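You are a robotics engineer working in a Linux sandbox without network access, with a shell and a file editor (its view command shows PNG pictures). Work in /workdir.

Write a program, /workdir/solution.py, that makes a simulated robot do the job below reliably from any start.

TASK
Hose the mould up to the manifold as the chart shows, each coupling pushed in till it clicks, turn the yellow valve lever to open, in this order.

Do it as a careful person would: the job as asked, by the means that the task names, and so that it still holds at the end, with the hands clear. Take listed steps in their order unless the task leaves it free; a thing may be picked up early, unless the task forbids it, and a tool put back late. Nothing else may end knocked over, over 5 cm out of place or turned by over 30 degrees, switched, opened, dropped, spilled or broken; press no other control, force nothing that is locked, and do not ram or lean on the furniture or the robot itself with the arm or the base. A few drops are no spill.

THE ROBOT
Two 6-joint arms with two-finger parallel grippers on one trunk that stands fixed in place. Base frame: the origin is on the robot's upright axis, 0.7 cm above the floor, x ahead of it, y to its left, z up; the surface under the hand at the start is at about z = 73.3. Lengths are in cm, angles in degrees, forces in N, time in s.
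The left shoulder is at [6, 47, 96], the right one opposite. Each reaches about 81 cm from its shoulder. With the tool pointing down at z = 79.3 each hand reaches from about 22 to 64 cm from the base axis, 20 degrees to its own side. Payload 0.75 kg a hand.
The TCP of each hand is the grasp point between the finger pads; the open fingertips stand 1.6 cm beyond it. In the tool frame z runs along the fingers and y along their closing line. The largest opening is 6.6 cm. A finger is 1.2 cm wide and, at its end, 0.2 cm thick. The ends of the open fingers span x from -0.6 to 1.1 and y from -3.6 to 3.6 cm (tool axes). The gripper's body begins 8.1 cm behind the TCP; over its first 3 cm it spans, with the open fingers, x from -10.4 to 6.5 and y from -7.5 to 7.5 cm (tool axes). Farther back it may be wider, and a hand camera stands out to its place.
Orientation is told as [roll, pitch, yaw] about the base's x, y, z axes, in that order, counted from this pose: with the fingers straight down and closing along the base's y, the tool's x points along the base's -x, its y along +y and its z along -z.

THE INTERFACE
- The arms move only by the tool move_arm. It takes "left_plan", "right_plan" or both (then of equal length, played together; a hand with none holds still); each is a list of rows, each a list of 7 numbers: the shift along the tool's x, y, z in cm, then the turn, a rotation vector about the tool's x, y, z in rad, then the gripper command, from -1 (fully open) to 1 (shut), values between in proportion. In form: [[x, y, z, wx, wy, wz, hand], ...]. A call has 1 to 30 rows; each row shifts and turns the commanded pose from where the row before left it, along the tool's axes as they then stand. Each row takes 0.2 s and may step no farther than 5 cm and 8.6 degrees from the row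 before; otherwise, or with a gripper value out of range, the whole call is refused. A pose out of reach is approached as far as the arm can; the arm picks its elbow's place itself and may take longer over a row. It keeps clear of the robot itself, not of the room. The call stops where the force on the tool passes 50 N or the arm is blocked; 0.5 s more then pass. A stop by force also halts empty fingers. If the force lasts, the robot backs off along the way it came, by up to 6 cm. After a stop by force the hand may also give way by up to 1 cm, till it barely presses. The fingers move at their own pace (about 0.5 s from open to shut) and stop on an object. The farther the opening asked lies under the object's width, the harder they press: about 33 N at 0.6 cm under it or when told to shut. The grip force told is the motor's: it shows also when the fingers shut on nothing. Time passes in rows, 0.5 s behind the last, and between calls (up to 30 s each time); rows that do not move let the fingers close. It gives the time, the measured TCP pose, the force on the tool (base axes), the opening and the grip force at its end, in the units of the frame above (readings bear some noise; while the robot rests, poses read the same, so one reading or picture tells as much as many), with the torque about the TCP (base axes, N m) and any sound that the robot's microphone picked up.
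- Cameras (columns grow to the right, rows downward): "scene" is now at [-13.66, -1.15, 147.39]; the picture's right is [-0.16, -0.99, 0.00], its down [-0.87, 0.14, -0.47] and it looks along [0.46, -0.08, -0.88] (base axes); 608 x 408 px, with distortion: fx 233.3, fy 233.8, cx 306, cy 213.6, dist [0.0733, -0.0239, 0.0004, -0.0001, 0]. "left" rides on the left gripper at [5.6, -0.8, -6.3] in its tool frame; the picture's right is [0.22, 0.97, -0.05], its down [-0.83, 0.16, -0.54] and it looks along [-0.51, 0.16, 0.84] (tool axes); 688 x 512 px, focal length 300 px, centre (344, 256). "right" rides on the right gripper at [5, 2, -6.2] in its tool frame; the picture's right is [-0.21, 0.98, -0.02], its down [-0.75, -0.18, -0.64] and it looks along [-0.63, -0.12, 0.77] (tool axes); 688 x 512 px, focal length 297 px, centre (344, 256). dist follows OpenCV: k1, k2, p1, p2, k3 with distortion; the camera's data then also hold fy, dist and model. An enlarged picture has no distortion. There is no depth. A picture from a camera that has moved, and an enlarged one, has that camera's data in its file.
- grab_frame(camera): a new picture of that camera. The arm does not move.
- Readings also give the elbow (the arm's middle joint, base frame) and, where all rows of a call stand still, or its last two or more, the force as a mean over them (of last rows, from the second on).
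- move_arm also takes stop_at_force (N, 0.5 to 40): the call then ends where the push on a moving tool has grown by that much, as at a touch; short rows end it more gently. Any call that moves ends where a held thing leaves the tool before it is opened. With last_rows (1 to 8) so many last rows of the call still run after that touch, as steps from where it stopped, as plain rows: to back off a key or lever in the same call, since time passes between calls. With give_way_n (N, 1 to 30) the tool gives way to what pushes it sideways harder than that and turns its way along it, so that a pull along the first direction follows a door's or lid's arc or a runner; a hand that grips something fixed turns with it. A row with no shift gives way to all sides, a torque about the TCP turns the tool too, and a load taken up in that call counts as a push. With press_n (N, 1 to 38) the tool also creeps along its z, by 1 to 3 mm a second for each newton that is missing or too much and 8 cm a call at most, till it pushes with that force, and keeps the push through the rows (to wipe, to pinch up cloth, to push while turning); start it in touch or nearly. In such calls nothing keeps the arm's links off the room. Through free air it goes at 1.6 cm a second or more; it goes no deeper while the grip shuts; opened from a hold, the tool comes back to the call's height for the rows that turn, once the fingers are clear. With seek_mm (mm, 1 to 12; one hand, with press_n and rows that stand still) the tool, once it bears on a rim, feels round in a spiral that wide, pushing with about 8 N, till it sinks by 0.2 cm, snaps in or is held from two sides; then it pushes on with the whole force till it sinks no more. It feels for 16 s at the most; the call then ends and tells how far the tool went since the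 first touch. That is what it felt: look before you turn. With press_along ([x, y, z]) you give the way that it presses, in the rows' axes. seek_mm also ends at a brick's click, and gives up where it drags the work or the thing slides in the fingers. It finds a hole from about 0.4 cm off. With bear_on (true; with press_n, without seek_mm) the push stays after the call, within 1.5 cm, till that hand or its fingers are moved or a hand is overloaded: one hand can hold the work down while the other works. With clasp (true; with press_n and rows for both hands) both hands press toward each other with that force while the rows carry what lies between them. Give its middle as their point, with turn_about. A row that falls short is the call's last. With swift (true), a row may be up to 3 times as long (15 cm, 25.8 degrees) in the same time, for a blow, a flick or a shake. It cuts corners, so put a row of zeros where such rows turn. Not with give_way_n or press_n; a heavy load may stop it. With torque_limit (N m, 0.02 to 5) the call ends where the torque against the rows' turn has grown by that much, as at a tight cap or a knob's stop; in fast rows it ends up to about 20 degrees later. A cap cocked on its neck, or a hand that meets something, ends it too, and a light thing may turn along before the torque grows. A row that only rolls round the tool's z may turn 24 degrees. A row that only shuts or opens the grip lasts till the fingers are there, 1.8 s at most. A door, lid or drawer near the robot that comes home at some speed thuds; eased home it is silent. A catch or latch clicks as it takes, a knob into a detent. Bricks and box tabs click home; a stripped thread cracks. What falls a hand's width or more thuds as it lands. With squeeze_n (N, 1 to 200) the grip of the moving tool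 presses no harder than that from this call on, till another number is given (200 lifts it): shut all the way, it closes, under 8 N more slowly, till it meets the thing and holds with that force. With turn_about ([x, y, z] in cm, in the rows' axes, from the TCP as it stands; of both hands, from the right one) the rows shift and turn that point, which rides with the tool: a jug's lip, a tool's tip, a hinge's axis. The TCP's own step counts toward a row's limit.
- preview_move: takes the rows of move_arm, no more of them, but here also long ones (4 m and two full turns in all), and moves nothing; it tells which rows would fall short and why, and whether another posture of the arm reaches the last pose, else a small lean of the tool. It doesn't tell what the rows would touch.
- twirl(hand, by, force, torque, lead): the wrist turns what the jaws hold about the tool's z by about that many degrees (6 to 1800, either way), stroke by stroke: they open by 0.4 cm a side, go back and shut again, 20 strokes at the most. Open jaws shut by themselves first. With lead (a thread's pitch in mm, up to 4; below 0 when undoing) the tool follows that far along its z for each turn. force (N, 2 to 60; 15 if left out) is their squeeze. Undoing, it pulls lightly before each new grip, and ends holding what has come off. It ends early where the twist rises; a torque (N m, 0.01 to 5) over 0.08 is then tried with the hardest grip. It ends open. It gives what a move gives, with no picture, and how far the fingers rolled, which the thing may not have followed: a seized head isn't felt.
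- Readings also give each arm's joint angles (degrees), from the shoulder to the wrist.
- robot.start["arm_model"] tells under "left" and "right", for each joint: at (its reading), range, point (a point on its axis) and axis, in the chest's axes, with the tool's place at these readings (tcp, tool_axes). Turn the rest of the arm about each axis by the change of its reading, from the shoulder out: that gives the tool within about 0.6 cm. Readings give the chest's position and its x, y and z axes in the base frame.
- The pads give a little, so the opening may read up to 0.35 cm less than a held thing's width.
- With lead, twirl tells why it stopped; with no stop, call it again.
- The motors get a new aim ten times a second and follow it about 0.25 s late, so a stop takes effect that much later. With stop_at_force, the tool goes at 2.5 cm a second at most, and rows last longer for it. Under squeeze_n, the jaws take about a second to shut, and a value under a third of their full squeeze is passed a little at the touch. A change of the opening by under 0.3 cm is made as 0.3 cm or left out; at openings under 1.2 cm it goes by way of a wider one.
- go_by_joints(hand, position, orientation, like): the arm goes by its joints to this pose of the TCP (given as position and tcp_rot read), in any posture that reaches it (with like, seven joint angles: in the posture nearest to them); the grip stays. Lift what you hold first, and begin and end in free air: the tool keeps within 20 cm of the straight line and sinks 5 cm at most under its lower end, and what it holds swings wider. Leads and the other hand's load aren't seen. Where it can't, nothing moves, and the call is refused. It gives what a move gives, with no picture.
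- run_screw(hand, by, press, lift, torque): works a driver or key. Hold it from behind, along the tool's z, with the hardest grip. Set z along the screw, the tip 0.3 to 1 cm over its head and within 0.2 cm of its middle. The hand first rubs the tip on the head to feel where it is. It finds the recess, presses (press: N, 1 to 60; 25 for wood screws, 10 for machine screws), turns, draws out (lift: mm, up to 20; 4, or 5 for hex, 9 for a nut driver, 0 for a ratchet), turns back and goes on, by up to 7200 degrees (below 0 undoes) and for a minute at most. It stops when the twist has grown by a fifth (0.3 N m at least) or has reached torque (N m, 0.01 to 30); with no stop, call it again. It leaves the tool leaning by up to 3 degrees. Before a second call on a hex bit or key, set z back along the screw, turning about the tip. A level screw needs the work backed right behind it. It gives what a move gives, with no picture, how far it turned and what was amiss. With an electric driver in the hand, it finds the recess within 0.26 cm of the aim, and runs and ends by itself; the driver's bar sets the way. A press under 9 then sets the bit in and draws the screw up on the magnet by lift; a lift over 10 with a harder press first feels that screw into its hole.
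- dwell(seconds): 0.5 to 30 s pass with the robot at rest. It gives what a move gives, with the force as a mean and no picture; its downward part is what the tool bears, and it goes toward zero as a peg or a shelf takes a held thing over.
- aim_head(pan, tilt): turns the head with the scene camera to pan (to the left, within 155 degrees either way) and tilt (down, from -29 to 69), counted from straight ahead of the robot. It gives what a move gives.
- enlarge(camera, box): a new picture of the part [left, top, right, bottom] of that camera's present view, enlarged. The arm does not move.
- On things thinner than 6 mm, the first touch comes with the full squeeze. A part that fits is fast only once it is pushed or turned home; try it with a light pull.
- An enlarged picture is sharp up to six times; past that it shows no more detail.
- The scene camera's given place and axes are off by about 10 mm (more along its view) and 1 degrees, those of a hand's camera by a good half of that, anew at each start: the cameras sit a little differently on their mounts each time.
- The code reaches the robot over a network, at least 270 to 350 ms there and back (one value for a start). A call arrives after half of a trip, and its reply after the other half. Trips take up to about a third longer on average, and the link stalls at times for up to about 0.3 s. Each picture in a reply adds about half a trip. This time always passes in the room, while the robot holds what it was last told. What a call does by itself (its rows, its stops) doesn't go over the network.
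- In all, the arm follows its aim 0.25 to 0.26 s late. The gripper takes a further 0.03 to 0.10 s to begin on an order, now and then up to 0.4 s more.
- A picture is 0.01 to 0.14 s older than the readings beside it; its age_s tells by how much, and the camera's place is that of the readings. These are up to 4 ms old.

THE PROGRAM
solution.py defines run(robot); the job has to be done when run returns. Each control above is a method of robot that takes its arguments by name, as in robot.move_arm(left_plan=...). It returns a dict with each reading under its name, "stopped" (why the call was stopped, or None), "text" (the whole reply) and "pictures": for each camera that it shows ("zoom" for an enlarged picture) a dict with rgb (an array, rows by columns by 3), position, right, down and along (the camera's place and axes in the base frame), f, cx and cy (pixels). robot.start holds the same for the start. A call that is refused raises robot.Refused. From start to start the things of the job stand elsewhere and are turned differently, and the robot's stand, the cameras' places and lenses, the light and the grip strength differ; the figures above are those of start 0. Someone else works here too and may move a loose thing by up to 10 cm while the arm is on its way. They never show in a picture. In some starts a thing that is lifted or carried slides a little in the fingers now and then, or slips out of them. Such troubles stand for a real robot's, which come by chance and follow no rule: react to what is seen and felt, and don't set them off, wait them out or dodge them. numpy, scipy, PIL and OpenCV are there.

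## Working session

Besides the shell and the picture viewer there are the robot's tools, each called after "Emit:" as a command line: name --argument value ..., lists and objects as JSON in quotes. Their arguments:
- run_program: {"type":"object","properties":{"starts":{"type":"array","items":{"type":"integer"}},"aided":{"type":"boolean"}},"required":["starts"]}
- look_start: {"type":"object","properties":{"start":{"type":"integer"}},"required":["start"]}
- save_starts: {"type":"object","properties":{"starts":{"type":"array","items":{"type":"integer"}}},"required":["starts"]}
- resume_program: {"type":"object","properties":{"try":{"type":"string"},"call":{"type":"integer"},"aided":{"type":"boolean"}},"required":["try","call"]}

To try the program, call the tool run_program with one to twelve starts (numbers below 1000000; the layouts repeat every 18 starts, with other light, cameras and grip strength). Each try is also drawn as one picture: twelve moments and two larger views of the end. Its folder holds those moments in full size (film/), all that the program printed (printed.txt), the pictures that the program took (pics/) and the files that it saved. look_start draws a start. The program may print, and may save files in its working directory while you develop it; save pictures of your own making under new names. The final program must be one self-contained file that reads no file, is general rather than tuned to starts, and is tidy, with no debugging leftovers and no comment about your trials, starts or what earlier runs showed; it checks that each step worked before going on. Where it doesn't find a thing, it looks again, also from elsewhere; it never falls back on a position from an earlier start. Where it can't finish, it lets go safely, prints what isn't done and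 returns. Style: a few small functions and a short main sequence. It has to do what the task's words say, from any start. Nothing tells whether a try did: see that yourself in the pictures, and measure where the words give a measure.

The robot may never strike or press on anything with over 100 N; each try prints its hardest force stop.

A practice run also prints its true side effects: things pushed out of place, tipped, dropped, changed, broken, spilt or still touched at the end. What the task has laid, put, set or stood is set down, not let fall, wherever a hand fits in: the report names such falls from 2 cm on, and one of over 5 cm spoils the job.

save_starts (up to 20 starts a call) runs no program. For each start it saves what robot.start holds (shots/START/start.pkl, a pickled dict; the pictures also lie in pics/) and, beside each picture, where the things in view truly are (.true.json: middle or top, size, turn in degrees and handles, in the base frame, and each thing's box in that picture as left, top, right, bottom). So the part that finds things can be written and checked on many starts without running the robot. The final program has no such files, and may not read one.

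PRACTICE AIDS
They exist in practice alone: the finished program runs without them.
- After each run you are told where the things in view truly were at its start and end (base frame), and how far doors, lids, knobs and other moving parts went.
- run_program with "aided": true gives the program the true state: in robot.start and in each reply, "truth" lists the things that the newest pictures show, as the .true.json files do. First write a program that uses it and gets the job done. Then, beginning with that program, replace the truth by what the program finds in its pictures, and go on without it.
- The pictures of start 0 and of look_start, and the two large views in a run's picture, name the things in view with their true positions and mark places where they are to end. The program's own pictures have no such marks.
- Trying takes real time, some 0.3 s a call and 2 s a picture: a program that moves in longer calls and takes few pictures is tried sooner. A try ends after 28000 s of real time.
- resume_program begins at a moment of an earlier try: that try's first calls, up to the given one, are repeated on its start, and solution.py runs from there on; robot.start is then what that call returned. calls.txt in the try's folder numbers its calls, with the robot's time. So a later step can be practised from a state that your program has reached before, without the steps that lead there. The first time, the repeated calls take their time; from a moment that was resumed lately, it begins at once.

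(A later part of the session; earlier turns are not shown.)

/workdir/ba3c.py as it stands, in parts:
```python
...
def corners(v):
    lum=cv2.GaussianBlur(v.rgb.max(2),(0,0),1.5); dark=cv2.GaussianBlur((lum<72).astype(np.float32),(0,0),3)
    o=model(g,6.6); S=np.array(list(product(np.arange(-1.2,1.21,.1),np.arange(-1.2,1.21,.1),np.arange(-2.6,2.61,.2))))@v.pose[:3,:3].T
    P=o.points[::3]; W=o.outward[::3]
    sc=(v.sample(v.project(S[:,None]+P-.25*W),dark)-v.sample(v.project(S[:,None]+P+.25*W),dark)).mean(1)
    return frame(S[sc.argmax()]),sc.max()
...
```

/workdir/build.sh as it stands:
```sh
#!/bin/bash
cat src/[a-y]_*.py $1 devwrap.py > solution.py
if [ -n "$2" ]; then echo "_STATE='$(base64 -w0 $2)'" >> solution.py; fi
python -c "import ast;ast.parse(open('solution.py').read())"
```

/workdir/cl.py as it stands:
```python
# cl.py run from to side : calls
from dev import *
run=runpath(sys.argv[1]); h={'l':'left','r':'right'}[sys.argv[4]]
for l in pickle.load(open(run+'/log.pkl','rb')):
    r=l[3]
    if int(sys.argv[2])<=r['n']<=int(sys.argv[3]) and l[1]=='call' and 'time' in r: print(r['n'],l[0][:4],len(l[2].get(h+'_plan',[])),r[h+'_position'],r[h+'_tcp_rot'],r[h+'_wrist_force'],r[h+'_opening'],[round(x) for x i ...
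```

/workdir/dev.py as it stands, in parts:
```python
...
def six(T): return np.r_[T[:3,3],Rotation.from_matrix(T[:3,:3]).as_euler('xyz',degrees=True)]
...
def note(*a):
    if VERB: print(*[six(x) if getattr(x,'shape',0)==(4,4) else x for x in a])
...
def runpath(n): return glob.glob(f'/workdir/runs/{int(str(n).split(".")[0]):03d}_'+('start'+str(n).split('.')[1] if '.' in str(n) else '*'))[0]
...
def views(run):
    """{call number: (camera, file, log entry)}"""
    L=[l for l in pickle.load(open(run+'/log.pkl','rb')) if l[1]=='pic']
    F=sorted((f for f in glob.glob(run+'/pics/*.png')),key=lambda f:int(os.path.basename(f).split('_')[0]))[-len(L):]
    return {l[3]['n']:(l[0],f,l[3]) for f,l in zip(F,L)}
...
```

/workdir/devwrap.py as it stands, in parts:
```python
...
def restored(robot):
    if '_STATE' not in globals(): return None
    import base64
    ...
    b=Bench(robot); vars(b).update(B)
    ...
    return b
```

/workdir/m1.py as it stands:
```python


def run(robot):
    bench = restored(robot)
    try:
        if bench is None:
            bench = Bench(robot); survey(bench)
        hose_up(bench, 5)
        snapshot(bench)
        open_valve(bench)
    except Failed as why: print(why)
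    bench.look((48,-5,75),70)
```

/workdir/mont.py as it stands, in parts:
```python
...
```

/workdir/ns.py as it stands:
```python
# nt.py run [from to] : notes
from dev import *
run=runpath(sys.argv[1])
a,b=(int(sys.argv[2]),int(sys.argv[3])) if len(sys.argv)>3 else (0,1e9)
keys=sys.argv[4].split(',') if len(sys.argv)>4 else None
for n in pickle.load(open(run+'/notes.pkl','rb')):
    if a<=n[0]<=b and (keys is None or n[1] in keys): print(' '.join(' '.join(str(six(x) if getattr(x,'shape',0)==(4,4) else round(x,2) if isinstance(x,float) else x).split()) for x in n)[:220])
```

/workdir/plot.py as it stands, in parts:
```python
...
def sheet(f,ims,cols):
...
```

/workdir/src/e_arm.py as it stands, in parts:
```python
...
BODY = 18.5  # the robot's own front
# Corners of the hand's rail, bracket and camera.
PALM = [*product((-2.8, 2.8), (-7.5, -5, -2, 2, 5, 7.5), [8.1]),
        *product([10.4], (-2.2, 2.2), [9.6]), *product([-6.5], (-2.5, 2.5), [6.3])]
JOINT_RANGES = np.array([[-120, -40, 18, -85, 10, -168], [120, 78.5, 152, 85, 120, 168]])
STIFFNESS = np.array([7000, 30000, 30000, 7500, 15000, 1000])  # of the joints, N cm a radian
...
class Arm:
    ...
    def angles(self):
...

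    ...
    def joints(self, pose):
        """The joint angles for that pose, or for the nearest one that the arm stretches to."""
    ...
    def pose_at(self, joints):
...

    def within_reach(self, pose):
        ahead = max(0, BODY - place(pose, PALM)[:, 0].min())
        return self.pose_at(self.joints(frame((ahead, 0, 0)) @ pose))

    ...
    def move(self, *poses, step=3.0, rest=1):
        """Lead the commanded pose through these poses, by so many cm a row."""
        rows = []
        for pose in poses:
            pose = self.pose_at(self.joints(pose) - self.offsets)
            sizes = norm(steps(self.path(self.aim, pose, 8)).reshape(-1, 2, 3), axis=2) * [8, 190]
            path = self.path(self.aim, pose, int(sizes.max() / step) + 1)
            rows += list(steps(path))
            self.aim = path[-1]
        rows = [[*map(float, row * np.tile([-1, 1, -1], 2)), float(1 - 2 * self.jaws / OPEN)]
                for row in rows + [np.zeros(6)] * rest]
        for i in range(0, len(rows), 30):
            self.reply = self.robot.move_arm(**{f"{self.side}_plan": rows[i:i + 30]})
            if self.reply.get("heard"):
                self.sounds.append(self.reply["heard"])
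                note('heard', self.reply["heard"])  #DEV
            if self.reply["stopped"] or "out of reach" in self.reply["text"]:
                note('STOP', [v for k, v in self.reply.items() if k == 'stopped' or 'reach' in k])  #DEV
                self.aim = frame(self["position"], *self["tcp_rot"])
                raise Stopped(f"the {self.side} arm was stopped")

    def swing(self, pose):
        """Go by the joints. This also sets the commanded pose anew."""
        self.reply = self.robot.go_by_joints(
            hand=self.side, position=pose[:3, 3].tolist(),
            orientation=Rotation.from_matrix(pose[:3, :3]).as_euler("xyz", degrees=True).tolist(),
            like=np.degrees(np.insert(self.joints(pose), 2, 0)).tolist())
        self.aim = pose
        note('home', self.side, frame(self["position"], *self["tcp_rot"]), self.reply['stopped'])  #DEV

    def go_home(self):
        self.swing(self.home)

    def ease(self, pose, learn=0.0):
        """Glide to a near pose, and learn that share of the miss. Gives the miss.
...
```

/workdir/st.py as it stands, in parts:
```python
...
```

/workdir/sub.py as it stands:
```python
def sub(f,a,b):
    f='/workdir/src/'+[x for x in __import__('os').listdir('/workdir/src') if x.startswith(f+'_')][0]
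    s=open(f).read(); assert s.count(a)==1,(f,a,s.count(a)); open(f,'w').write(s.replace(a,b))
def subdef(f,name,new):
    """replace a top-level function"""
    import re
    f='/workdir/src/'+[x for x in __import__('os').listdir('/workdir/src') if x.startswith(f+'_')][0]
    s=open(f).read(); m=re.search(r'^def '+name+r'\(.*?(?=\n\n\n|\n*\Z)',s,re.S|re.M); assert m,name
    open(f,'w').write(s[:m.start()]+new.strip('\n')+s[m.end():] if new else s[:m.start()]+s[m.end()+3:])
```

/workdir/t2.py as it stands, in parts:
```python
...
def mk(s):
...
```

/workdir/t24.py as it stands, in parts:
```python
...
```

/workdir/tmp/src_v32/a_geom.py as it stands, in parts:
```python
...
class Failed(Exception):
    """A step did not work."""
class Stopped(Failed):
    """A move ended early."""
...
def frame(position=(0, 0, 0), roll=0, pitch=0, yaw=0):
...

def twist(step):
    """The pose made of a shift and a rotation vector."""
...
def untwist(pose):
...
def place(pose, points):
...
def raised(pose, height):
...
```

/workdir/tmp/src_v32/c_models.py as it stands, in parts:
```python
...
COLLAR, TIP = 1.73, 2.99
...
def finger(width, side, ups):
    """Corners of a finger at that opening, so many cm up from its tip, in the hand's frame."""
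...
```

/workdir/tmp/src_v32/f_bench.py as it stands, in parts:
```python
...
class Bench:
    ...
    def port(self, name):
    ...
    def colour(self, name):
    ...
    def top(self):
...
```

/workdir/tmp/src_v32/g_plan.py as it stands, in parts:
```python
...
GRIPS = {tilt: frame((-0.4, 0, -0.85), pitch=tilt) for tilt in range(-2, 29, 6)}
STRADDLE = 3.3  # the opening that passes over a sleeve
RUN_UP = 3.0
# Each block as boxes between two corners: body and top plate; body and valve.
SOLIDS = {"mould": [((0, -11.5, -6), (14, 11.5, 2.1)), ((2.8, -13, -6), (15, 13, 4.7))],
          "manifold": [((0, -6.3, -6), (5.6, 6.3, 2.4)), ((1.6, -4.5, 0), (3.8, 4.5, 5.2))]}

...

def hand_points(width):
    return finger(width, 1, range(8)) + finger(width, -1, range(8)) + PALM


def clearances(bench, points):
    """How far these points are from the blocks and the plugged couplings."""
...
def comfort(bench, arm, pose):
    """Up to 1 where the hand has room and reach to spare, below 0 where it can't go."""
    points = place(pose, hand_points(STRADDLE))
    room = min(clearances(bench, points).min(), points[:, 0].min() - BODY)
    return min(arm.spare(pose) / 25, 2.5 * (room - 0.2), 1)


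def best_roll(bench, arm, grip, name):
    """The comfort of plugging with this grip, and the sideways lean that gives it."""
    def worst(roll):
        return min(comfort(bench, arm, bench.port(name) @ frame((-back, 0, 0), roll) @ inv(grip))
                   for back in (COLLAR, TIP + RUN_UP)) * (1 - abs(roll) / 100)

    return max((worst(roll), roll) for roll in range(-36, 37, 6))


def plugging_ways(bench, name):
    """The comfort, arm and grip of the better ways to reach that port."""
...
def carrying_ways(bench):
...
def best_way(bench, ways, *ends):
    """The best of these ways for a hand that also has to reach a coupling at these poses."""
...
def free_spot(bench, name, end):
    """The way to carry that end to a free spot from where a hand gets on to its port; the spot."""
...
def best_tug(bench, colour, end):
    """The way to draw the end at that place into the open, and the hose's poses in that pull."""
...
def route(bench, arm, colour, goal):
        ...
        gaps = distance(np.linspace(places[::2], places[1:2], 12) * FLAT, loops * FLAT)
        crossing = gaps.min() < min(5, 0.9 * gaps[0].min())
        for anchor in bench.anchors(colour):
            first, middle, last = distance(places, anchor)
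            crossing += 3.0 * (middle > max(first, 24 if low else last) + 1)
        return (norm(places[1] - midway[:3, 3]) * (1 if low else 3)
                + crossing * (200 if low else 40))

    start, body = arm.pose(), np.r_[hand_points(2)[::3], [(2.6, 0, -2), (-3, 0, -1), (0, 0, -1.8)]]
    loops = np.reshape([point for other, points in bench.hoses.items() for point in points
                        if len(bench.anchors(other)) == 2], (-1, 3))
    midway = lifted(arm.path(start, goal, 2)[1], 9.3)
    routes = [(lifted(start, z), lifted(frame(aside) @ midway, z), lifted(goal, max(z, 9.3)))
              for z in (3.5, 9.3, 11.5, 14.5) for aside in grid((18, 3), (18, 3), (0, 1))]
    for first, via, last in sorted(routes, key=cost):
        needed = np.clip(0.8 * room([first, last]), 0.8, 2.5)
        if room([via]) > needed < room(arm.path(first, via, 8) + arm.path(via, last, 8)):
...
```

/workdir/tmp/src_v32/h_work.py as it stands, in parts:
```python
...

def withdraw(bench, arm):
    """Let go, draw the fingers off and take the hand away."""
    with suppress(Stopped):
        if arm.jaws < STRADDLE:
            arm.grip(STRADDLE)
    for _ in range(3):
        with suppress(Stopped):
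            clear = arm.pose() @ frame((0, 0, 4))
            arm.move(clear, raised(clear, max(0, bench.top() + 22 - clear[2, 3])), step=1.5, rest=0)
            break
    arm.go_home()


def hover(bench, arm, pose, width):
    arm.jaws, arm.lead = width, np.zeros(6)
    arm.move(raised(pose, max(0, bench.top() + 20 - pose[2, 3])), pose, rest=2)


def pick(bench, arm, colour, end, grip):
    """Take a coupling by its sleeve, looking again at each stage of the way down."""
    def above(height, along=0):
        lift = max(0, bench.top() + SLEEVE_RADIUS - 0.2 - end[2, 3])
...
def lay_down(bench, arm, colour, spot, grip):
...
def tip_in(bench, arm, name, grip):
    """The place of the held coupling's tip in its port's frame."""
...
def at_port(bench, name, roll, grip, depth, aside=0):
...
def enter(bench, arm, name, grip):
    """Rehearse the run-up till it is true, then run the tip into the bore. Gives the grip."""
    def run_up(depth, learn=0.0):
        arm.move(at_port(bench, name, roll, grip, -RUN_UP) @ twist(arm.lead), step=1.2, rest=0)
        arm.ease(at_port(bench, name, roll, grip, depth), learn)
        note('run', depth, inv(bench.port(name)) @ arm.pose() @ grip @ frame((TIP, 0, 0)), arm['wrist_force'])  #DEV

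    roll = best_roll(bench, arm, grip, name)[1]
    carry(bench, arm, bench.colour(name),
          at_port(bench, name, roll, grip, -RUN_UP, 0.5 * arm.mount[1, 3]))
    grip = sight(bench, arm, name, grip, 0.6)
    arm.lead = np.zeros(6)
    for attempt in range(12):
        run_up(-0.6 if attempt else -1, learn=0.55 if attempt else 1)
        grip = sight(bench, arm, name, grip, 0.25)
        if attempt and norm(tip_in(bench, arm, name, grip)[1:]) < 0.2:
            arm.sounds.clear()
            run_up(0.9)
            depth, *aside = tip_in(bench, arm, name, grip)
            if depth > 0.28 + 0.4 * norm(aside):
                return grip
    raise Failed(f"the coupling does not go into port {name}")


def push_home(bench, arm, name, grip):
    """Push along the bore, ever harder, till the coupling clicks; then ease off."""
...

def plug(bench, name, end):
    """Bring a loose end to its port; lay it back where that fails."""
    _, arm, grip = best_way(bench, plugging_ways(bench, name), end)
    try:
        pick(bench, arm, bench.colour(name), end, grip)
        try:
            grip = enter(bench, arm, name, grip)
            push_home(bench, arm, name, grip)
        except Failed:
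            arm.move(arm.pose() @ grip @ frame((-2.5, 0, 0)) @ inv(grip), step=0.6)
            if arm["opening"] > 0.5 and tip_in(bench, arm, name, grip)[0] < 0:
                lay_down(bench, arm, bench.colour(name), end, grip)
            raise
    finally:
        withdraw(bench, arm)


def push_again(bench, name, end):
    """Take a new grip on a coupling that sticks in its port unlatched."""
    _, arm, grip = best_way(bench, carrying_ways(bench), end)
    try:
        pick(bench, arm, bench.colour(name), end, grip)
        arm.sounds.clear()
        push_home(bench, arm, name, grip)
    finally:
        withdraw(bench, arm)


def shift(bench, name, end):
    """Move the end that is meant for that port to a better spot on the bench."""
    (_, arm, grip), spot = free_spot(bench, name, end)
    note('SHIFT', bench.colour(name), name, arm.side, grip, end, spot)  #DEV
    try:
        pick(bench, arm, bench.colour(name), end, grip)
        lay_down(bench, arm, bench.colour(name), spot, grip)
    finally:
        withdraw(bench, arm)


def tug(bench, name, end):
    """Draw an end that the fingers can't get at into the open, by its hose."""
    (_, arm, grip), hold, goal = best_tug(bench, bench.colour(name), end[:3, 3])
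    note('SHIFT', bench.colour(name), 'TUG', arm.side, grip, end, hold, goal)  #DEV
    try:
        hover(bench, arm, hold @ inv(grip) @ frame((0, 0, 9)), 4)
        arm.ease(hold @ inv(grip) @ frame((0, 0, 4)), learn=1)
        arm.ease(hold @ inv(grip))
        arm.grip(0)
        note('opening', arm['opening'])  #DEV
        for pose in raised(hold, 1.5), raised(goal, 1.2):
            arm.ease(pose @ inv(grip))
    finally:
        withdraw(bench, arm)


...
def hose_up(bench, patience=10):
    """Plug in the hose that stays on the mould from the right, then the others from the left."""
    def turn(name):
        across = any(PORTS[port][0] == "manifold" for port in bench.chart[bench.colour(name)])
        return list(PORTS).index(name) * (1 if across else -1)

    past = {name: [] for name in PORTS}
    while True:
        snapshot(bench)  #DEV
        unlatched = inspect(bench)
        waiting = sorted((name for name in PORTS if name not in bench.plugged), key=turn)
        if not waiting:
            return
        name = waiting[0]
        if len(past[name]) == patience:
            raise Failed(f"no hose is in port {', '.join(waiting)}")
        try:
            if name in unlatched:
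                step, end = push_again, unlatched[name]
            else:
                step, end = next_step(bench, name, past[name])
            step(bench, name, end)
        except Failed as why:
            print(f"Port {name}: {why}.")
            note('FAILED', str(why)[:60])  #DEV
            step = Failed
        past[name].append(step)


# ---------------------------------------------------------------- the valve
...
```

```bash
cd /workdir && cat > tmp/ed.py <<'E'
from sub import *
sub('e','''# Corners of the hand's rail, bracket and camera.
PALM = [*product((-2.8, 2.8), (-7.5, -5, -2, 2, 5, 7.5), [8.1]),
        *product([10.4], (-2.2, 2.2), [9.6]), *product([-6.5], (-2.5, 2.5), [6.3])]
''','''# Corners of the hand's rail and bracket, and of its camera in the camera's frame.
PALM = [*product((-2.8, 2.8), (-7.5, -5, -2, 2, 5, 7.5), [8.1]),
        *product((6.5, 10.4), (-2.2, 2.2), [9.6])]
CAMERA = list(product((-1, 1), (-1, 1), (-2, 0)))
''')
sub('e','''    def within_reach(self, pose):
        ahead = max(0, BODY - place(pose, PALM)[:, 0].min())
''','''    def corners(self, width):
        """Points on the outside of the hand at that opening, in the hand's frame."""
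        fingers = finger(width, 1, range(8)) + finger(width, -1, range(8))
        return np.r_[fingers, PALM, place(self.mount, CAMERA)]

    def within_reach(self, pose):
        ahead = max(0, BODY - place(pose, self.corners(0))[:, 0].min())
''')
sub('e','''        self.aim = pose
        note('home', self.side, frame(self["position"], *self["tcp_rot"]), self.reply['stopped'])  #DEV

    def go_home(self):
''','''        self.aim = pose
        self.check_arrival()

    def go_home(self):
        """Leave the head camera's view."""
''')
sub('e','''            if self.reply["stopped"] or "out of reach" in self.reply["text"]:
                note('STOP', [v for k, v in self.reply.items() if k == 'stopped' or 'reach' in k])  #DEV
                self.aim = frame(self["position"], *self["tcp_rot"])
                raise Stopped(f"the {self.side} arm was stopped")
''','''            self.check_arrival()

    def check_arrival(self):
        if self.reply["stopped"] or "out of reach" in self.reply["text"]:
            note('STOP', [v for k, v in self.reply.items() if k == 'stopped' or 'reach' in k])  #DEV
            self.aim = frame(self["position"], *self["tcp_rot"])
            raise Stopped(f"the {self.side} arm was stopped")
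''')
sub('g','''RUN_UP = 3.0
# Each block as boxes between two corners: body and top plate; body and valve.
''','''# Each block as boxes between two corners: body and top plate; body, valve stem and shut lever.
''')
sub('g','''[((0, -6.3, -6), (5.6, 6.3, 2.4)), ((1.6, -4.5, 0), (3.8, 4.5, 5.2))]}''','''[((0, -6.2, -6), (5.5, 6.2, 2.3)), ((1.9, -4, 0), (3.5, 0, 4.2)),
                       ((2, -1.1, 0), (3.4, 4.5, 5.3))]}''')
subdef('g','hand_points','')
sub('g','place(pose, hand_points(STRADDLE))','place(pose, arm.corners(STRADDLE))')
sub('g','''def best_roll(''','''def stand_off(bench, name):
    """How far before that port the tip's run-up begins."""
    return 3 if clearances(bench, place(bench.port(name), (-8.5, 0, 0))) > 0.3 else 1.4


def best_roll(''')
sub('g','''                   for back in (COLLAR, TIP + RUN_UP)) * (1 - abs(roll) / 100)

''','''                   for back in backs) * (1 - abs(roll) / 100)

    backs = COLLAR, TIP + stand_off(bench, name)
''')
sub('g','''    start, body = arm.pose(), np.r_[hand_points(2)[::3], [(2.6, 0, -2), (-3, 0, -1), (0, 0, -1.8)]]''','''    start, body = arm.pose(), np.r_[arm.corners(2), [(2.6, 0, -2), (-3, 0, -1), (0, 0, -1.8)]]''')
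sub('h','''        arm.move(at_port(bench, name, roll, grip, -RUN_UP) @ twist(arm.lead), step=1.2, rest=0)''','''        arm.move(at_port(bench, name, roll, grip, start) @ twist(arm.lead), step=1.2, rest=0)''')
sub('h','''    roll = best_roll(bench, arm, grip, name)[1]
''','''    roll, start = best_roll(bench, arm, grip, name)[1], -stand_off(bench, name)
''')
sub('h','grip, -RUN_UP, 0.5','grip, start, 0.5')
subdef('h','withdraw','''
def withdraw(bench, arm):
    """Let go, draw the fingers off and take the hand away."""
    for _ in range(4):
        if arm.aim is arm.home:
            return
        with suppress(Stopped):
            if arm.jaws < STRADDLE:
                arm.grip(STRADDLE)
        with suppress(Stopped):
            clear = arm.pose() @ frame((0, 0, 4))
            arm.move(clear, raised(clear, max(0, bench.top() + 22 - clear[2, 3])), step=1.5, rest=0)
            arm.go_home()
    if arm.aim is not arm.home:
        raise Failed(f"the {arm.side} hand is caught")


def clear_hands(bench):
    for arm in bench.arms:
        withdraw(bench, arm)
''')
subdef('h','plug','''
def plug(bench, name, end):
    """Bring a loose end to its port; lay it back where that fails."""
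    _, arm, grip = best_way(bench, plugging_ways(bench, name), end)
    pick(bench, arm, bench.colour(name), end, grip)
    try:
        grip = enter(bench, arm, name, grip)
        push_home(bench, arm, name, grip)
    except Failed:
        arm.move(arm.pose() @ grip @ frame((-2.5, 0, 0)) @ inv(grip), step=0.6)
        if arm["opening"] > 0.5 and tip_in(bench, arm, name, grip)[0] < 0:
            lay_down(bench, arm, bench.colour(name), end, grip)
        raise
''')
subdef('h','push_again','''
def push_again(bench, name, end):
    """Take a new grip on a coupling that sticks in its port unlatched."""
    _, arm, grip = best_way(bench, carrying_ways(bench), end)
    pick(bench, arm, bench.colour(name), end, grip)
    arm.sounds.clear()
    push_home(bench, arm, name, grip)
''')
subdef('h','shift','''
def shift(bench, name, end):
    """Move the end that is meant for that port to a better spot on the bench."""
    (_, arm, grip), spot = free_spot(bench, name, end)
    note('SHIFT', bench.colour(name), name, arm.side, grip, end, spot)  #DEV
    pick(bench, arm, bench.colour(name), end, grip)
    lay_down(bench, arm, bench.colour(name), spot, grip)
''')
subdef('h','tug','''
def tug(bench, name, end):
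    """Draw an end that the fingers can't get at into the open, by its hose."""
    (_, arm, grip), hold, goal = best_tug(bench, bench.colour(name), end[:3, 3])
    note('SHIFT', bench.colour(name), 'TUG', arm.side, grip, end, hold, goal)  #DEV
    hover(bench, arm, hold @ inv(grip) @ frame((0, 0, 9)), 4)
    arm.ease(hold @ inv(grip) @ frame((0, 0, 4)), learn=1)
    arm.ease(hold @ inv(grip))
    arm.grip(0)
    note('opening', arm['opening'])  #DEV
    for pose in raised(hold, 1.5), raised(goal, 1.2):
        arm.ease(pose @ inv(grip))
''')
sub('h','''        past[name].append(step)
''','''        past[name].append(step)
        clear_hands(bench)
''')
E
PYTHONPATH=. python tmp/ed.py; cat > t26.py <<'E'
from t2 import *
for s in range(18):
    b,E=mk(s); out=[]; t=time.time()
    for n in('3','2','RETURN','FLOW','1','4'):
        try:
            W=plugging_ways(b,n); w=max(W,key=itemgetter(0)); out.append(f'{n[0]}:{w.arm.side[0]}{w.comfort:.1f},t{six(w.grip)[4]:.0f},r{best_roll(b,w.arm,w.grip,n)[1]}')
        except Failed: out.append(n[0]+':-')
        b.plugged.add(n)
    print(s,*out)
print(time.time()-t)
E
python t26.py
```

```text
0 3:r1.0,t16,r0 2:r0.9,t16,r0 R:l0.9,t16,r-6 F:l0.7,t16,r-18 1:r0.8,t16,r0 4:r1.0,t16,r0
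1 3:r1.0,t16,r0 2:r0.8,t16,r12 R:l0.9,t16,r-6 F:l0.6,t16,r-18 1:r0.6,t16,r18 4:r1.0,t16,r0
2 3:r1.0,t16,r0 2:r1.0,t16,r0 R:l0.6,t16,r-18 F:r0.7,t16,r18 1:r1.0,t16,r0 4:r0.9,t16,r-6
3 3:r1.0,t16,r0 2:r0.9,t16,r6 R:l1.0,t16,r0 F:l1.0,t16,r0 1:r0.7,t16,r18 4:r1.0,t16,r0
4 3:r0.9,t16,r-12 2:r0.9,t16,r-6 R:l0.7,t16,r-18 F:r0.6,t16,r24 1:r1.0,t16,r0 4:r0.8,t10,r0
5 3:r0.9,t16,r0 2:r0.9,t16,r0 R:l1.0,t16,r0 F:l0.9,t16,r-12 1:r0.9,t16,r0 4:r0.8,t16,r0
6 3:r0.6,t16,r-18 2:r0.9,t16,r-12 R:l1.0,t16,r0 F:l0.8,t16,r-12 1:r1.0,t16,r0 4:r0.4,t16,r-24
7 3:r1.0,t16,r0 2:r1.0,t16,r0 R:l0.6,t16,r-18 F:r0.7,t16,r12 1:r1.0,t16,r0 4:r0.8,t16,r-6
8 3:r0.5,t16,r36 2:r0.2,t10,r30 R:l1.0,t16,r0 F:l0.8,t16,r-12 1:- 4:r0.7,t16,r24
9 3:r1.0,t16,r0 2:r1.0,t16,r0 R:l0.6,t16,r-24 F:r0.6,t16,r18 1:r0.9,t16,r0 4:r1.0,t16,r0
10 3:r0.8,t16,r-12 2:r1.0,t16,r0 R:l0.9,t16,r-12 F:l0.6,t16,r-18 1:r1.0,t16,r0 4:r0.6,t16,r-18
11 3:r1.0,t16,r0 2:r1.0,t16,r0 R:l1.0,t16,r0 F:l0.7,t16,r-12 1:r0.9,t16,r6 4:r0.9,t16,r0
12 3:r1.0,t16,r0 2:r1.0,t16,r0 R:l0.7,t16,r-18 F:r0.6,t16,r24 1:r0.8,t16,r12 4:r1.0,t16,r0
13 3:r0.8,t16,r24 2:r0.8,t16,r-24 R:l0.7,t16,r-18 F:r0.8,t16,r12 1:r0.8,t16,r-18 4:r0.8,t16,r18
14 3:r1.0,t16,r0 2:r1.0,t16,r0 R:l1.0,t16,r0 F:l0.8,t16,r-12 1:r0.8,t16,r12 4:r1.0,t16,r0
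15 3:r0.7,t16,r-12 2:r0.9,t16,r-6 R:l1.0,t16,r0 F:l0.9,t16,r0 1:r1.0,t16,r0 4:r0.5,t16,r-24
16 3:r1.0,t16,r0 2:r1.0,t16,r0 R:l0.9,t16,r-6 F:r0.6,t16,r18 1:r0.8,t16,r12 4:r1.0,t16,r0
17 3:r0.8,t16,r18 2:r0.5,t16,r24 R:l1.0,t16,r0 F:l0.9,t16,r-12 1:r0.2,t16,r30 4:r1.0,t16,r0
0.7460875511169434
```

```bash
cd /workdir && sed -i 's/hose_up(bench, 5)/hose_up(bench, 6)/' m1.py && ./build.sh m1.py
```

```text
(no output)
```

Emit:
run_program --starts '[17,35]' --aided true

```text
start 17: the program ran to its end; ended at 1015 s after 585 calls; force stops 0; side effects: none; picture: runs/040_start17/film.png
truly, at the start (base frame, cm): black hose middle [24.6, 20.9, 75.0]; black coupling middle [36.3, 21.1, 75.3], turned -108.0 degrees; black coupling middle [33.0, 17.6, 75.3], turned -78.0 degrees; red hose middle [34.1, -14.1, 74.9]; red coupling middle [39.3, 2.7, 75.3], turned -53.0 degrees; red coupling middle [47.8, -19.2, 75.3], turned -54.0 degrees; blue hose middle [33.1, -40.1, 75.0]; blue coupling middle [41.1, -32.3, 75.3], turned -76.0 degrees; blue coupling middle [44.4, -38.5, 75.3], turned -51.0 degrees; yellow valve lever middle [50.5, 8.9, 84.4], turned to 0.0 degrees (shut 0.0, open 90.0); steel mould middle [61.3, -13.1, 79.7], turned -118.0 degrees
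truly, at the end (base frame, cm): black hose middle [44.4, -4.7, 77.5]; black coupling middle [54.7, -6.5, 80.0], turned -119.0 degrees; black coupling middle [52.1, -11.5, 80.0], turned -117.0 degrees; red hose middle [36.7, -1.9, 76.3]; red coupling middle [46.4, 11.2, 80.0], turned -96.0 degrees; red coupling middle [46.9, -18.5, 75.3], turned -115.0 degrees; blue hose middle [40.8, -0.6, 78.8]; blue coupling middle [45.7, 4.9, 80.0], turned -96.0 degrees; blue coupling middle [54.4, 0.9, 75.7], turned -66.0 degrees; yellow valve lever middle [50.5, 8.9, 84.4], turned to 0.0 degrees (shut 0.0, open 90.0)
truly, parts that move: yellow valve lever turns from 0 (shut) to 90 (open) degrees: 0 at the start, 0 to 0 on the way, 0 at the end
Port 3: the coupling does not go into port 3.
Port 1: the coupling does not go into port 1.
Port 1: the coupling does not go into port 1.
Port 1: the coupling does not go into port 1.
Port 1: the right arm was stopped.
Port 1: no hand can get at the blue hose.
no hose is in port 1, 4

start 35: the program ran to its end; ended at 325 s after 174 calls; force stops 4, the hardest at 50 N; side effects: wt black hose b is still touched; picture: runs/040_start35/film.png
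truly, at the start (base frame, cm): black hose middle [24.7, 20.9, 75.0]; black coupling middle [36.2, 21.1, 75.3], turned -110.0 degrees; black coupling middle [33.2, 17.5, 75.3], turned -79.0 degrees; red hose middle [34.0, -14.0, 74.9]; red coupling middle [39.4, 2.6, 75.3], turned -55.0 degrees; red coupling middle [47.8, -19.2, 75.3], turned -55.0 degrees; blue hose middle [33.1, -40.1, 75.0]; blue coupling middle [41.1, -32.3, 75.3], turned -77.0 degrees; blue coupling middle [44.3, -38.5, 75.3], turned -51.0 degrees; yellow valve lever middle [50.5, 8.9, 84.4], turned to 0.0 degrees (shut 0.0, open 90.0)
truly, at the end (base frame, cm): black hose middle [39.4, -0.5, 76.9]; black coupling middle [38.9, 16.5, 75.3], turned -12.0 degrees; black coupling middle [52.0, -11.5, 80.1], turned -116.0 degrees; red hose middle [34.0, -14.0, 74.9]; red coupling middle [39.4, 2.6, 75.3], turned -54.0 degrees; red coupling middle [47.8, -19.2, 75.3], turned -56.0 degrees; blue hose middle [33.1, -40.1, 75.0]; blue coupling middle [41.1, -32.3, 75.3], turned -77.0 degrees; blue coupling middle [44.3, -38.5, 75.3], turned -51.0 degrees; yellow valve lever middle [50.5, 8.9, 84.4], turned to 0.0 degrees (shut 0.0, open 90.0); steel mould middle [61.3, -13.2, 79.7], turned -118.0 degrees; hose chart middle [75.6, 21.5, 86.9], turned -82.0 degrees; notebook middle [60.7, -54.7, 75.1], turned -98.0 degrees
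truly, parts that move: yellow valve lever turns from 0 (shut) to 90 (open) degrees: 0 at the start, 0 to 0 on the way, 0 at the end
Port 3: the coupling does not go into port 3.
the right hand is caught
```

```bash
cd /workdir && python su.py 40; python t24.py 40; python ns.py 40.35 40 175 run,push,STOP,PLAN,SHIFT,FAILED,route,laid | cut -c1-150 | awk 'NR<8 || NR>14'; python cl.py 40.35 160 174 r | cut -c1-130
```

```text
040_start17 @48 shift black l t28 | @67 3 r0.8 t16 runs17/5 FAIL does not go into port 3 | @135 3 r0.8 t16 F28 | @168 shift black l t28 | @190 2 r0.5 t22 runs14/3 F36 | @256 TUG red l t4 op0.62 | @269 RET l1.0 t16 runs6/2 F16 | @307 FLO r0.5 t16 F32 | @343 1 r0.3 t16 runs14/2 FAIL does not go into port 1 | @407 1 r0.3 t16 runs13/1 FAIL does not go into port 1 | @467 TUG blue r t22 op0.59 | @480 1 r0.3 t16 runs14/2 FAIL does not go into port 1 | @543 1 r0.3 t16 h1 STOP STOP FAIL he right arm was stopped | @575 ? FAIL can get at the blue hose
040_start35 @48 shift black l t22 | @67 3 r0.4 t10 runs19/7 FAIL does not go into port 3 | @139 3 r0.4 t10 F24 STOP STOP STOP STOP
040 17 r64:F28(20,12) r66:F36(19,13) l-36:F16 r57:F32(18,7)
040 35 r64:F24(23,15)
52 PLAN black 3 right -0.26 [-0.4 0. -0.85 0. 4. 0. ] (False, np.False_, np.True_, np.float64(26.288437693364102))
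52 SHIFT black 3 left [-0.4 0. -0.85 0. 22. 0. ] [32.54 17.69 74.95 -0.02 2.64 11.22] [ 31.5 4.5 75.48 0. 0. -20. ]
61 route [32.39 17.66 83.88] [31.97 11.07 83.88] [31.55 4.48 83.88] 0.0
64 laid [ 0.13 0.1 0.65 0.07 0.36 -0.2 ] [-1.1, 3.5, 3.5]
71 PLAN black 3 right 0.43 [-0.4 0. -0.85 0. 10. 0. ] (False, np.False_, np.False_, np.float64(15.979497855212234))
80 route [31.85 4.63 83.88] [39.75 -2.24 83.88] [47.65 -9.11 83.88] 0.0
84 run -1 [-1.49 -0.48 -0.94 16.93 0.48 -0.12] [-9.8, -8.1, 0.6]
106 run -0.6 [-0.52 0.09 0.19 18.2 -0.22 -0.07] [-10.0, -6.8, 0.6]
109 run 0.9 [ 0.05 0.17 0.13 18.08 0.12 0.57] [-11.7, -7.8, 1.3]
111 run -0.6 [-0.6 0.14 0.15 18.14 -0.1 0.07] [-9.5, -8.3, 1.4]
114 run -0.6 [-0.74 -0.07 -0.11 17.85 -0.14 -0.14] [-8.3, -5.5, 0.9]
117 run 0.9 [ 0.05 0.29 0.07 17.97 0.17 0.9 ] [-13.2, -8.3, 1.7]
119 run -0.6 [-0.48 0.06 0.04 17.94 0.05 0.08] [-9.0, -7.6, 1.2]
122 run 0.9 [ 0.1 0.41 0.17 18.12 0.3 0.71] [-12.3, -6.6, 1.5]
124 run -0.6 [-0.73 -0.04 -0.11 17.78 0.19 -0.06] [-7.1, -5.4, -0.5]
127 run 0.9 [ 0.05 0.45 0.04 18.13 0.34 0.72] [-13.0, -7.4, 2.5]
129 run -0.6 [-0.63 -0.01 -0.18 17.98 0.02 0.07] [-6.9, -6.6, 0.2]
132 run 0.9 [ 0.05 0.45 0.26 18.23 0.08 0.77] [-13.0, -6.6, 0.9]
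133 route [47.89 -9.77 83.88] [40.01 -2.52 83.88] [32.14 4.72 83.88] 0.0
136 laid [-0.01 0.07 0.71 -0.16 -0.05 -0.01] [-5.3, -9.9, 3.3]
136 FAILED the coupling does not go into port 3
143 PLAN black 3 right 0.45 [-0.4 0. -0.85 0. 10. 0. ] (False, np.False_, np.False_, np.float64(15.806512369764329))
152 route [31.98 4.58 83.88] [39.8 -2.28 83.88] [47.62 -9.15 83.88] 0.0
156 run -1 [-1.39 -0.41 -0.84 17.16 0.5 0.02] [-9.6, -8.7, 2.1]
159 run -0.6 [-0.5 -0.04 -0.09 17.77 -0.08 0.05] [-10.6, -8.2, 1.6]
162 run 0.9 [ 0.4 0.03 -0.1 17.68 0.31 0.03] [-14.9, -9.8, 3.3]
163 push 8 [ 0.72 -0.01 -0.11 17.57 0.02 0.31] [-5.8, 3.3, 1.3]
164 push 12 [ 0.82 -0.01 -0.12 17.19 0.06 0.65] [-20.3, -3.7, 0.2]
165 push 16 [ 0.97 -0.04 -0.13 17.1 0.17 0.54] [-21.6, -0.8, 1.5]
166 push 20 [ 0.98 -0.03 -0.13 17. 0.17 0.53] [-27.1, -3.0, -0.2]
167 push 24 [ 1.28 -0.02 -0.13 17.06 -0.43 0.74] [-15.3, 5.0, 1.3]
170 STOP ['stopped in row 5 (right hand): the force on the tool passed its limit at 50 N (the readings are from after the stop); the commanded pose is
171 STOP ['stopped in row 4 (right hand): the force on the tool passed its limit at 50 N (the readings are from after the stop); the commanded pose is
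172 STOP ['stopped in row 4 (right hand): the force on the tool passed its limit at 50 N (the readings are from after the stop); the commanded pose is
173 STOP ['stopped in row 4 (right hand): the force on the tool passed its limit at 50 N (the readings are from after the stop); the commanded pose is
161 move 3 [48.14, -9.7, 79.87] [17.5, -10.3, -31.1] [10.6, 9.9, -4.5] 1.66 [43, 41, 0, 81, -8, 38, 78] 
162 move 8 [51.06, -10.9, 80.94] [18.4, -10.1, -31.1] [-14.9, -9.8, 3.3] 1.66 [40, 42, 0, 77, -5, 40, 72] 
163 move 7 [51.31, -11.1, 80.92] [18.3, -10.4, -30.8] [-5.8, 3.3, 1.3] 1.66 [40, 42, 0, 77, -5, 40, 72] 
164 move 5 [51.4, -11.16, 80.91] [17.9, -10.4, -30.4] [-20.3, -3.7, 0.2] 1.66 [39, 42, 0, 77, -5, 41, 71] 
165 move 4 [51.52, -11.25, 80.91] [17.8, -10.3, -30.5] [-21.6, -0.8, 1.5] 1.66 [39, 43, 0, 76, -5, 41, 71] 
166 move 2 [51.54, -11.25, 80.91] [17.7, -10.3, -30.5] [-27.1, -3.0, -0.2] 1.66 [39, 43, 0, 76, -5, 41, 71] 
167 move 2 [51.8, -11.38, 80.88] [17.8, -10.9, -30.3] [-15.3, 5.0, 1.3] 1.66 [39, 43, 0, 76, -5, 41, 71] 
168 move 9 [51.84, -11.34, 80.87] [18.2, -11.2, -30.3] [7.3, 5.8, 7.3] 1.66 [39, 43, 0, 76, -6, 40, 71] 
169 move 1 [51.84, -11.34, 80.88] [18.2, -11.2, -30.3] [-3.0, -2.1, -1.0] 3.35 [39, 43, 0, 76, -6, 40, 71] 
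170 move 12 [51.06, -11.98, 80.81] [16.3, -10.3, -30.6] [0.3, 1.2, 2.0] 4.66 [39, 42, 0, 78, -5, 42, 72] stopped in row 5 (right h
171 move 12 [50.9, -11.99, 80.94] [16.7, -10.4, -31.3] [-2.8, -2.1, 0.5] 4.63 [39, 41, 0, 78, -6, 41, 73] stopped in row 4 (right 
172 move 12 [50.8, -12.0, 81.07] [16.9, -10.4, -31.5] [-2.3, -1.2, -0.9] 4.64 [39, 41, 0, 79, -6, 41, 73] stopped in row 4 (right 
173 move 12 [50.67, -12.02, 81.23] [17.2, -10.5, -31.6] [-2.9, -1.8, -2.7] 3.67 [40, 40, 0, 79, -6, 40, 73] stopped in row 4 (righ
```

```bash
cd /workdir && rm -f tmp/m.png; python - <<'E'
from dev import *
from plot import sheet
f=cv2.imread('runs/040_start35/film.png')[600:]
V=views(runpath('40.35')); ims=[f[:,:640],f[:,640:]]+[cv2.resize(cv2.imread(V[n][1])[::-1,::-1],(640,400)) for n in(130,160)]
sheet('tmp/m.png',[(255*(i/255)**.7).astype(np.uint8) for i in ims],2)
E
grep STOP runs/040_start35/notes.txt | cut -c1-330 | head -2; python ns.py 40.35 80 162 sight | cut -c1-130; cat sv.py
```

```text
170 STOP ['stopped in row 5 (right hand): the force on the tool passed its limit at 50 N (the readings are from after the stop); the commanded pose is now the measured one']
171 STOP ['stopped in row 4 (right hand): the force on the tool passed its limit at 50 N (the readings are from after the stop); the commanded pose is now the measured one']
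82 sight [-0.62 -0.01 -0.62 -0.09 11.12 -0.5 ] [ 53.96 -9.35 80.05 -0.09 0.08 -27.52] 136
85 sight [-0.61 -0.02 -0.64 -0.12 10.88 -0.63] [ 53.97 -9.36 80.04 -0.15 0.1 -27.54] 97
88 sight [-0.61 -0.01 -0.65 -0.06 10.39 -0.32] [ 53.98 -9.35 80.03 -0.15 0.1 -27.48] 130
93 sight [-0.61 -0.01 -0.64 -0.05 10.78 -0.28] [ 53.98 -9.34 80.02 -0.14 0.11 -27.48] 127
96 sight [-0.61 -0.01 -0.65 -0.07 10.33 -0.36] [ 53.98 -9.34 80.03 -0.14 0.1 -27.42] 127
101 sight [-0.61 -0.01 -0.65 -0.03 10.5 -0.19] [ 53.97 -9.35 80.05 -0.08 0.1 -27.43] 136
104 sight [-0.62 -0.01 -0.65 -0.09 10.38 -0.49] [ 53.98 -9.37 80.01 -0.05 0.12 -27.41] 145
107 sight [-0.61 -0.01 -0.66 -0.01 10.38 -0.06] [ 54. -9.36 80.03 -0.07 0.08 -27.46] 141
112 sight [-0.62 -0.01 -0.65 -0.03 10.35 -0.17] [ 53.97 -9.34 80.02 -0.08 0.14 -27.42] 145
115 sight [-0.61 -0.01 -0.65 -0.03 10.26 -0.19] [ 53.98 -9.35 80.05 -0.14 0.07 -27.48] 127
120 sight [-0.61 -0.01 -0.66 -0.01 10.07 -0.03] [ 53.97 -9.36 80.04 -0.06 0.11 -27.47] 138
125 sight [-0.61 -0.01 -0.65 -0.01 10.23 -0.08] [ 53.99 -9.36 80.02 -0.08 0.12 -27.47] 131
130 sight [-0.62 -0.01 -0.65 -0.03 10.15 -0.15] [ 53.98 -9.36 80.03 -0.1 0.12 -27.49] 125
154 sight [-0.53 -0.01 -0.65 -0.06 10.95 -0.31] [ 53.99 -9.34 80.05 -0.1 0.14 -27.48] 133
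157 sight [-0.53 -0.01 -0.66 -0.06 10.55 -0.3 ] [ 53.94 -9.34 80.01 -0.01 0.21 -27.57] 109
160 sight [-0.53 -0.01 -0.66 -0.04 10.23 -0.23] [ 53.98 -9.35 80.03 -0.14 0.13 -27.51] 130
# sv.py cols scale run:n ... : in-hand pictures with the noted fits
from dev import *
from plot import sheet
ims=[]; s=float(sys.argv[2])
for a in sys.argv[3:]:
    k,n=a.split(':'); n=int(n); run=runpath(k); v,b,arm,r=view_at(run,n); N=pickle.load(open(run+'/notes.pkl','rb'))
    plan=[x for x in N if x[0]<n and x[1] in('PLAN','SHIFT')][-1]; col,name=plan[2:4]; items=[]
    for x in N:
        if x[0]==n and x[1]=='sight': items=[(arm.pose()@x[2],partial(coupling_outline,col)),(x[3],SHAPES[PORTS[name][0]].outline)]
        if (x[0]==n and x[1]=='pick') or (x[0]==n+2 and x[1]=='down' and not items): items=[(x[2],partial(coupling_outline,col))]
    out=[]
    for T,o in items:
        if callable(o): o=o(place(inv(T),v.pose[:3,3]))
        rows,nn,px=find_edges(v,T,o,2); h=np.zeros(len(o.points),bool); h[rows]=abs(np.sum((v.project(place(T,o.points[rows]))-px)*nn,1))<1.2; out.append((T,o,h))
    v.rgb=255*(v.rgb.clip(0)/255)**.7
    im=draw(v,out)[::-1,::-1]; im=cv2.resize(im,(int(688*s),int(512*s)),interpolation=cv2.INTER_AREA); cv2.putText(im,a+''.join(f' {h.mean():.2f}' for _,_,h in out),(3,14),0,.5,(0,255,255),1); ims.append(im)
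sheet('tmp/m.png',ims,int(sys.argv[1]))
```

View /workdir/tmp/m.png

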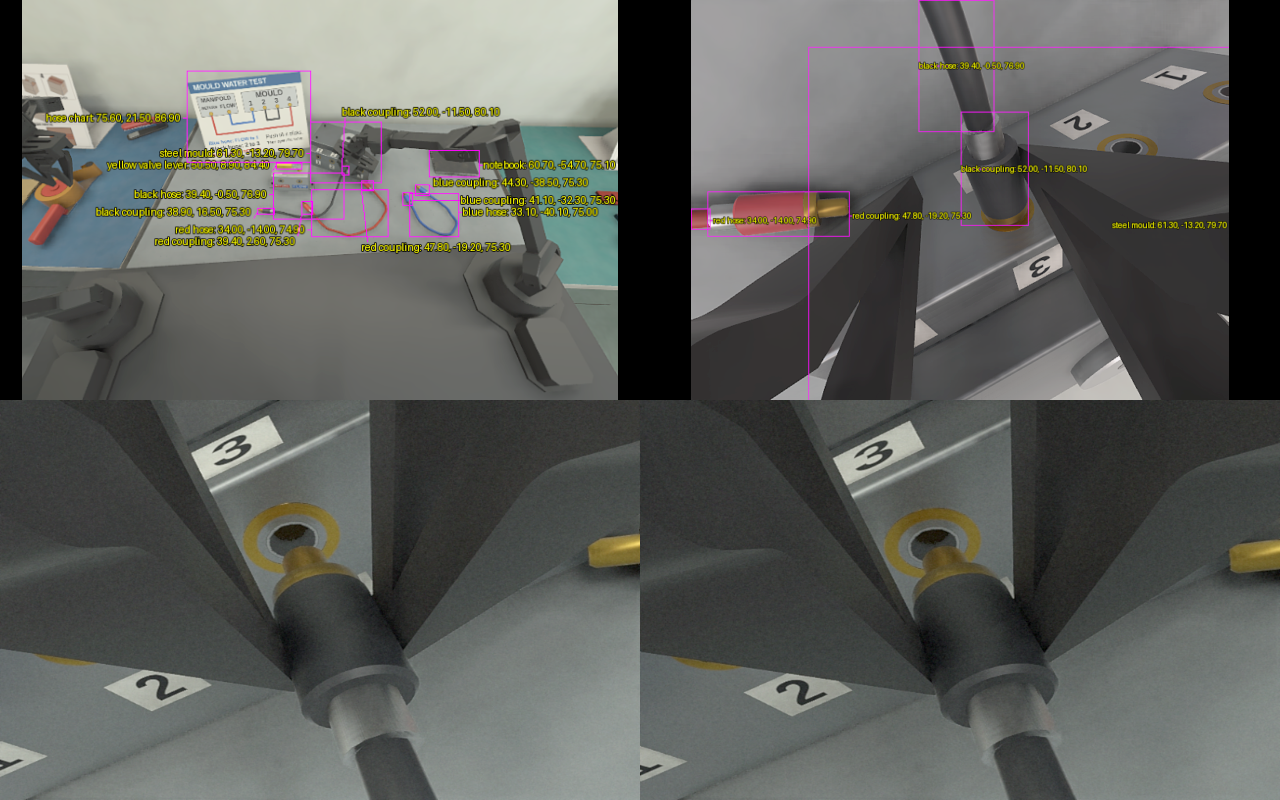

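```bash
cd /workdir && python ns.py 40.17 343 407 run,sight | awk '/run/{printf "%s %s %s %s %s | ", $1,$3,$4,$5,$6; if($4=="[")printf "%s ",$7} /sight/{print $(NF-7),$(NF-6),$(NF-5),$(NF-4),$NF}'; rm -f tmp/m.png; python sv.py 3 0.6 40.17:358 40.17:361 40.17:391; cp tmp/m.png tmp/m1.png; python st.py 40.17 3 0.68 343 545; python - <<'E'
import cv2,numpy as np
a,b=cv2.imread('tmp/m1.png'),cv2.imread('tmp/m.png'); w=min(a.shape[1],b.shape[1]); cv2.imwrite('tmp/m.png',np.r_[a[:,:w],b[:,:w]])
E
```

```text
[ 54.07 -9.28 80.13 94
361 -1 [-0.8 -0.48 -0.94 | [ 54.04 -9.23 80.15 52
364 -0.6 [-0.75 -0.37 -0.86 | [ 54.04 -9.23 80.13 62
367 -0.6 [-0.83 -0.31 -0.71 | [ 53.99 -9.23 80.14 60
370 -0.6 [-0.38 0.02 0.04 | 54.1 -9.29 80.12 -0.07 54
373 0.9 [-0.01 0.45 0.35 | 375 -0.6 [-0.72 -0.1 -0.67 | [ 54.03 -9.23 80.13 57
378 -0.6 [-0.63 -0.11 -0.77 | [ 54.02 -9.25 80.12 59
381 -0.6 [-0.63 -0.14 -0.65 | [ 54.01 -9.26 80.11 59
384 -0.6 [-0.53 -0.03 -0.44 | [ 54.02 -9.22 80.11 54
387 -0.6 [-0.52 -0.07 -0.25 | [ 54.02 -9.24 80.12 56
390 -0.6 [-0.47 -0.05 -0.18 | [ 54.04 -9.23 80.13 53
393 -0.6 [-0.57 -0.15 -0.12 | [ 54.08 -9.26 80.11 49
396 0.9 [-0. 0.6 1.22 | 398 -0.6 [-0.28 0.01 0.37 | [ 54.03 -9.24 80.12 53Traceback (most recent call last):
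  File "/workdir/sv.py", line 6, in <module>
    k,n=a.split(':'); n=int(n); run=runpath(k); v,b,arm,r=view_at(run,n); N=pickle.load(open(run+'/notes.pkl','rb'))
                                                          ~~~~~~~^^^^^^^
  File "/workdir/dev.py", line 44, in view_at
    cam,f,r=(V or views(run))[n]; b=bench_of(run,n); v=load(f); a=None
            ~~~~~~~~~~~~~~~~~^^^
KeyError: 358
cp: cannot stat 'tmp/m.png': No such file or directory
```

View /workdir/tmp/m.png

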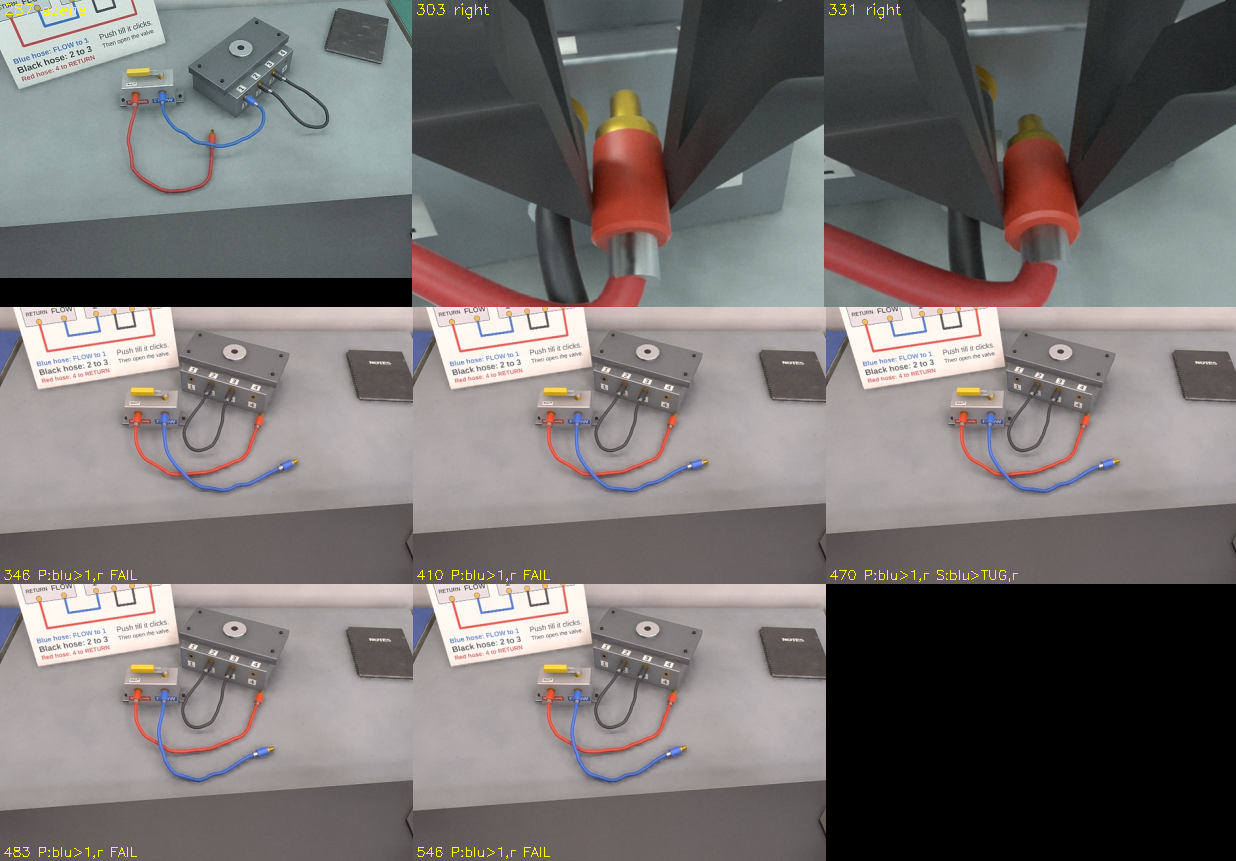

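```bash
cd /workdir && cat > m7.py <<'E'


def run(robot):
    bench=restored(robot); L,R=bench.arms; a=R; grip=GRIPS[16]; a.jaws=1.7
    lag=lambda: np.degrees(a.joints(a.aim)+a.offsets-a.angles())
    for name,roll,start,yaw in (('3',18,-3,0),('1',30,-1.4,0),('3',0,-3,60)):
        port=raised(bench.port(name),8)@frame(yaw=yaw); at=lambda d: port@frame((d-TIP,0,0),roll)@inv(grip)
        tip=lambda: place(inv(port)@a.pose()@grip,(TIP,0,0))
        a.move(raised(at(start),5),at(start)); d=a.joints(at(.5))-a.joints(at(-.5)); print(name,'rates',np.degrees(d))
        for k,step in ((0,.6),(1,.6),(1,1.2)):
            a.lead=np.zeros(6); out=[]
            for i,depth in enumerate((-.6,-.6,-.6,0,-.6,.1,-.6,.9,-.6,0)):
                s=at(start)@twist(a.lead)
                a.move(a.pose_at(a.joints(s)-k*np.sign(d)*np.radians((.5,2.2,1.2,1.5,1.2,1.5))),step=1.2,rest=0); back=lag(); tb=tip()
                a.move(*[s][:k],at(depth)@twist(a.lead),step=step)
                if i<2: a.lead-=untwist(inv(at(depth))@a.pose())*(1,.7)[i]
                else: out.append('%g:%d,%d'%(depth,*np.round(100*tip()[1:])))
            print(' ',k,step,*out,'band',(lag()-back).round(1),tb.round(1))
    a.move(raised(a.pose(),10)); a.go_home()
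E
./build.sh m7.py runs/040_start35/state67.pkl
```

```text
(no output)
```

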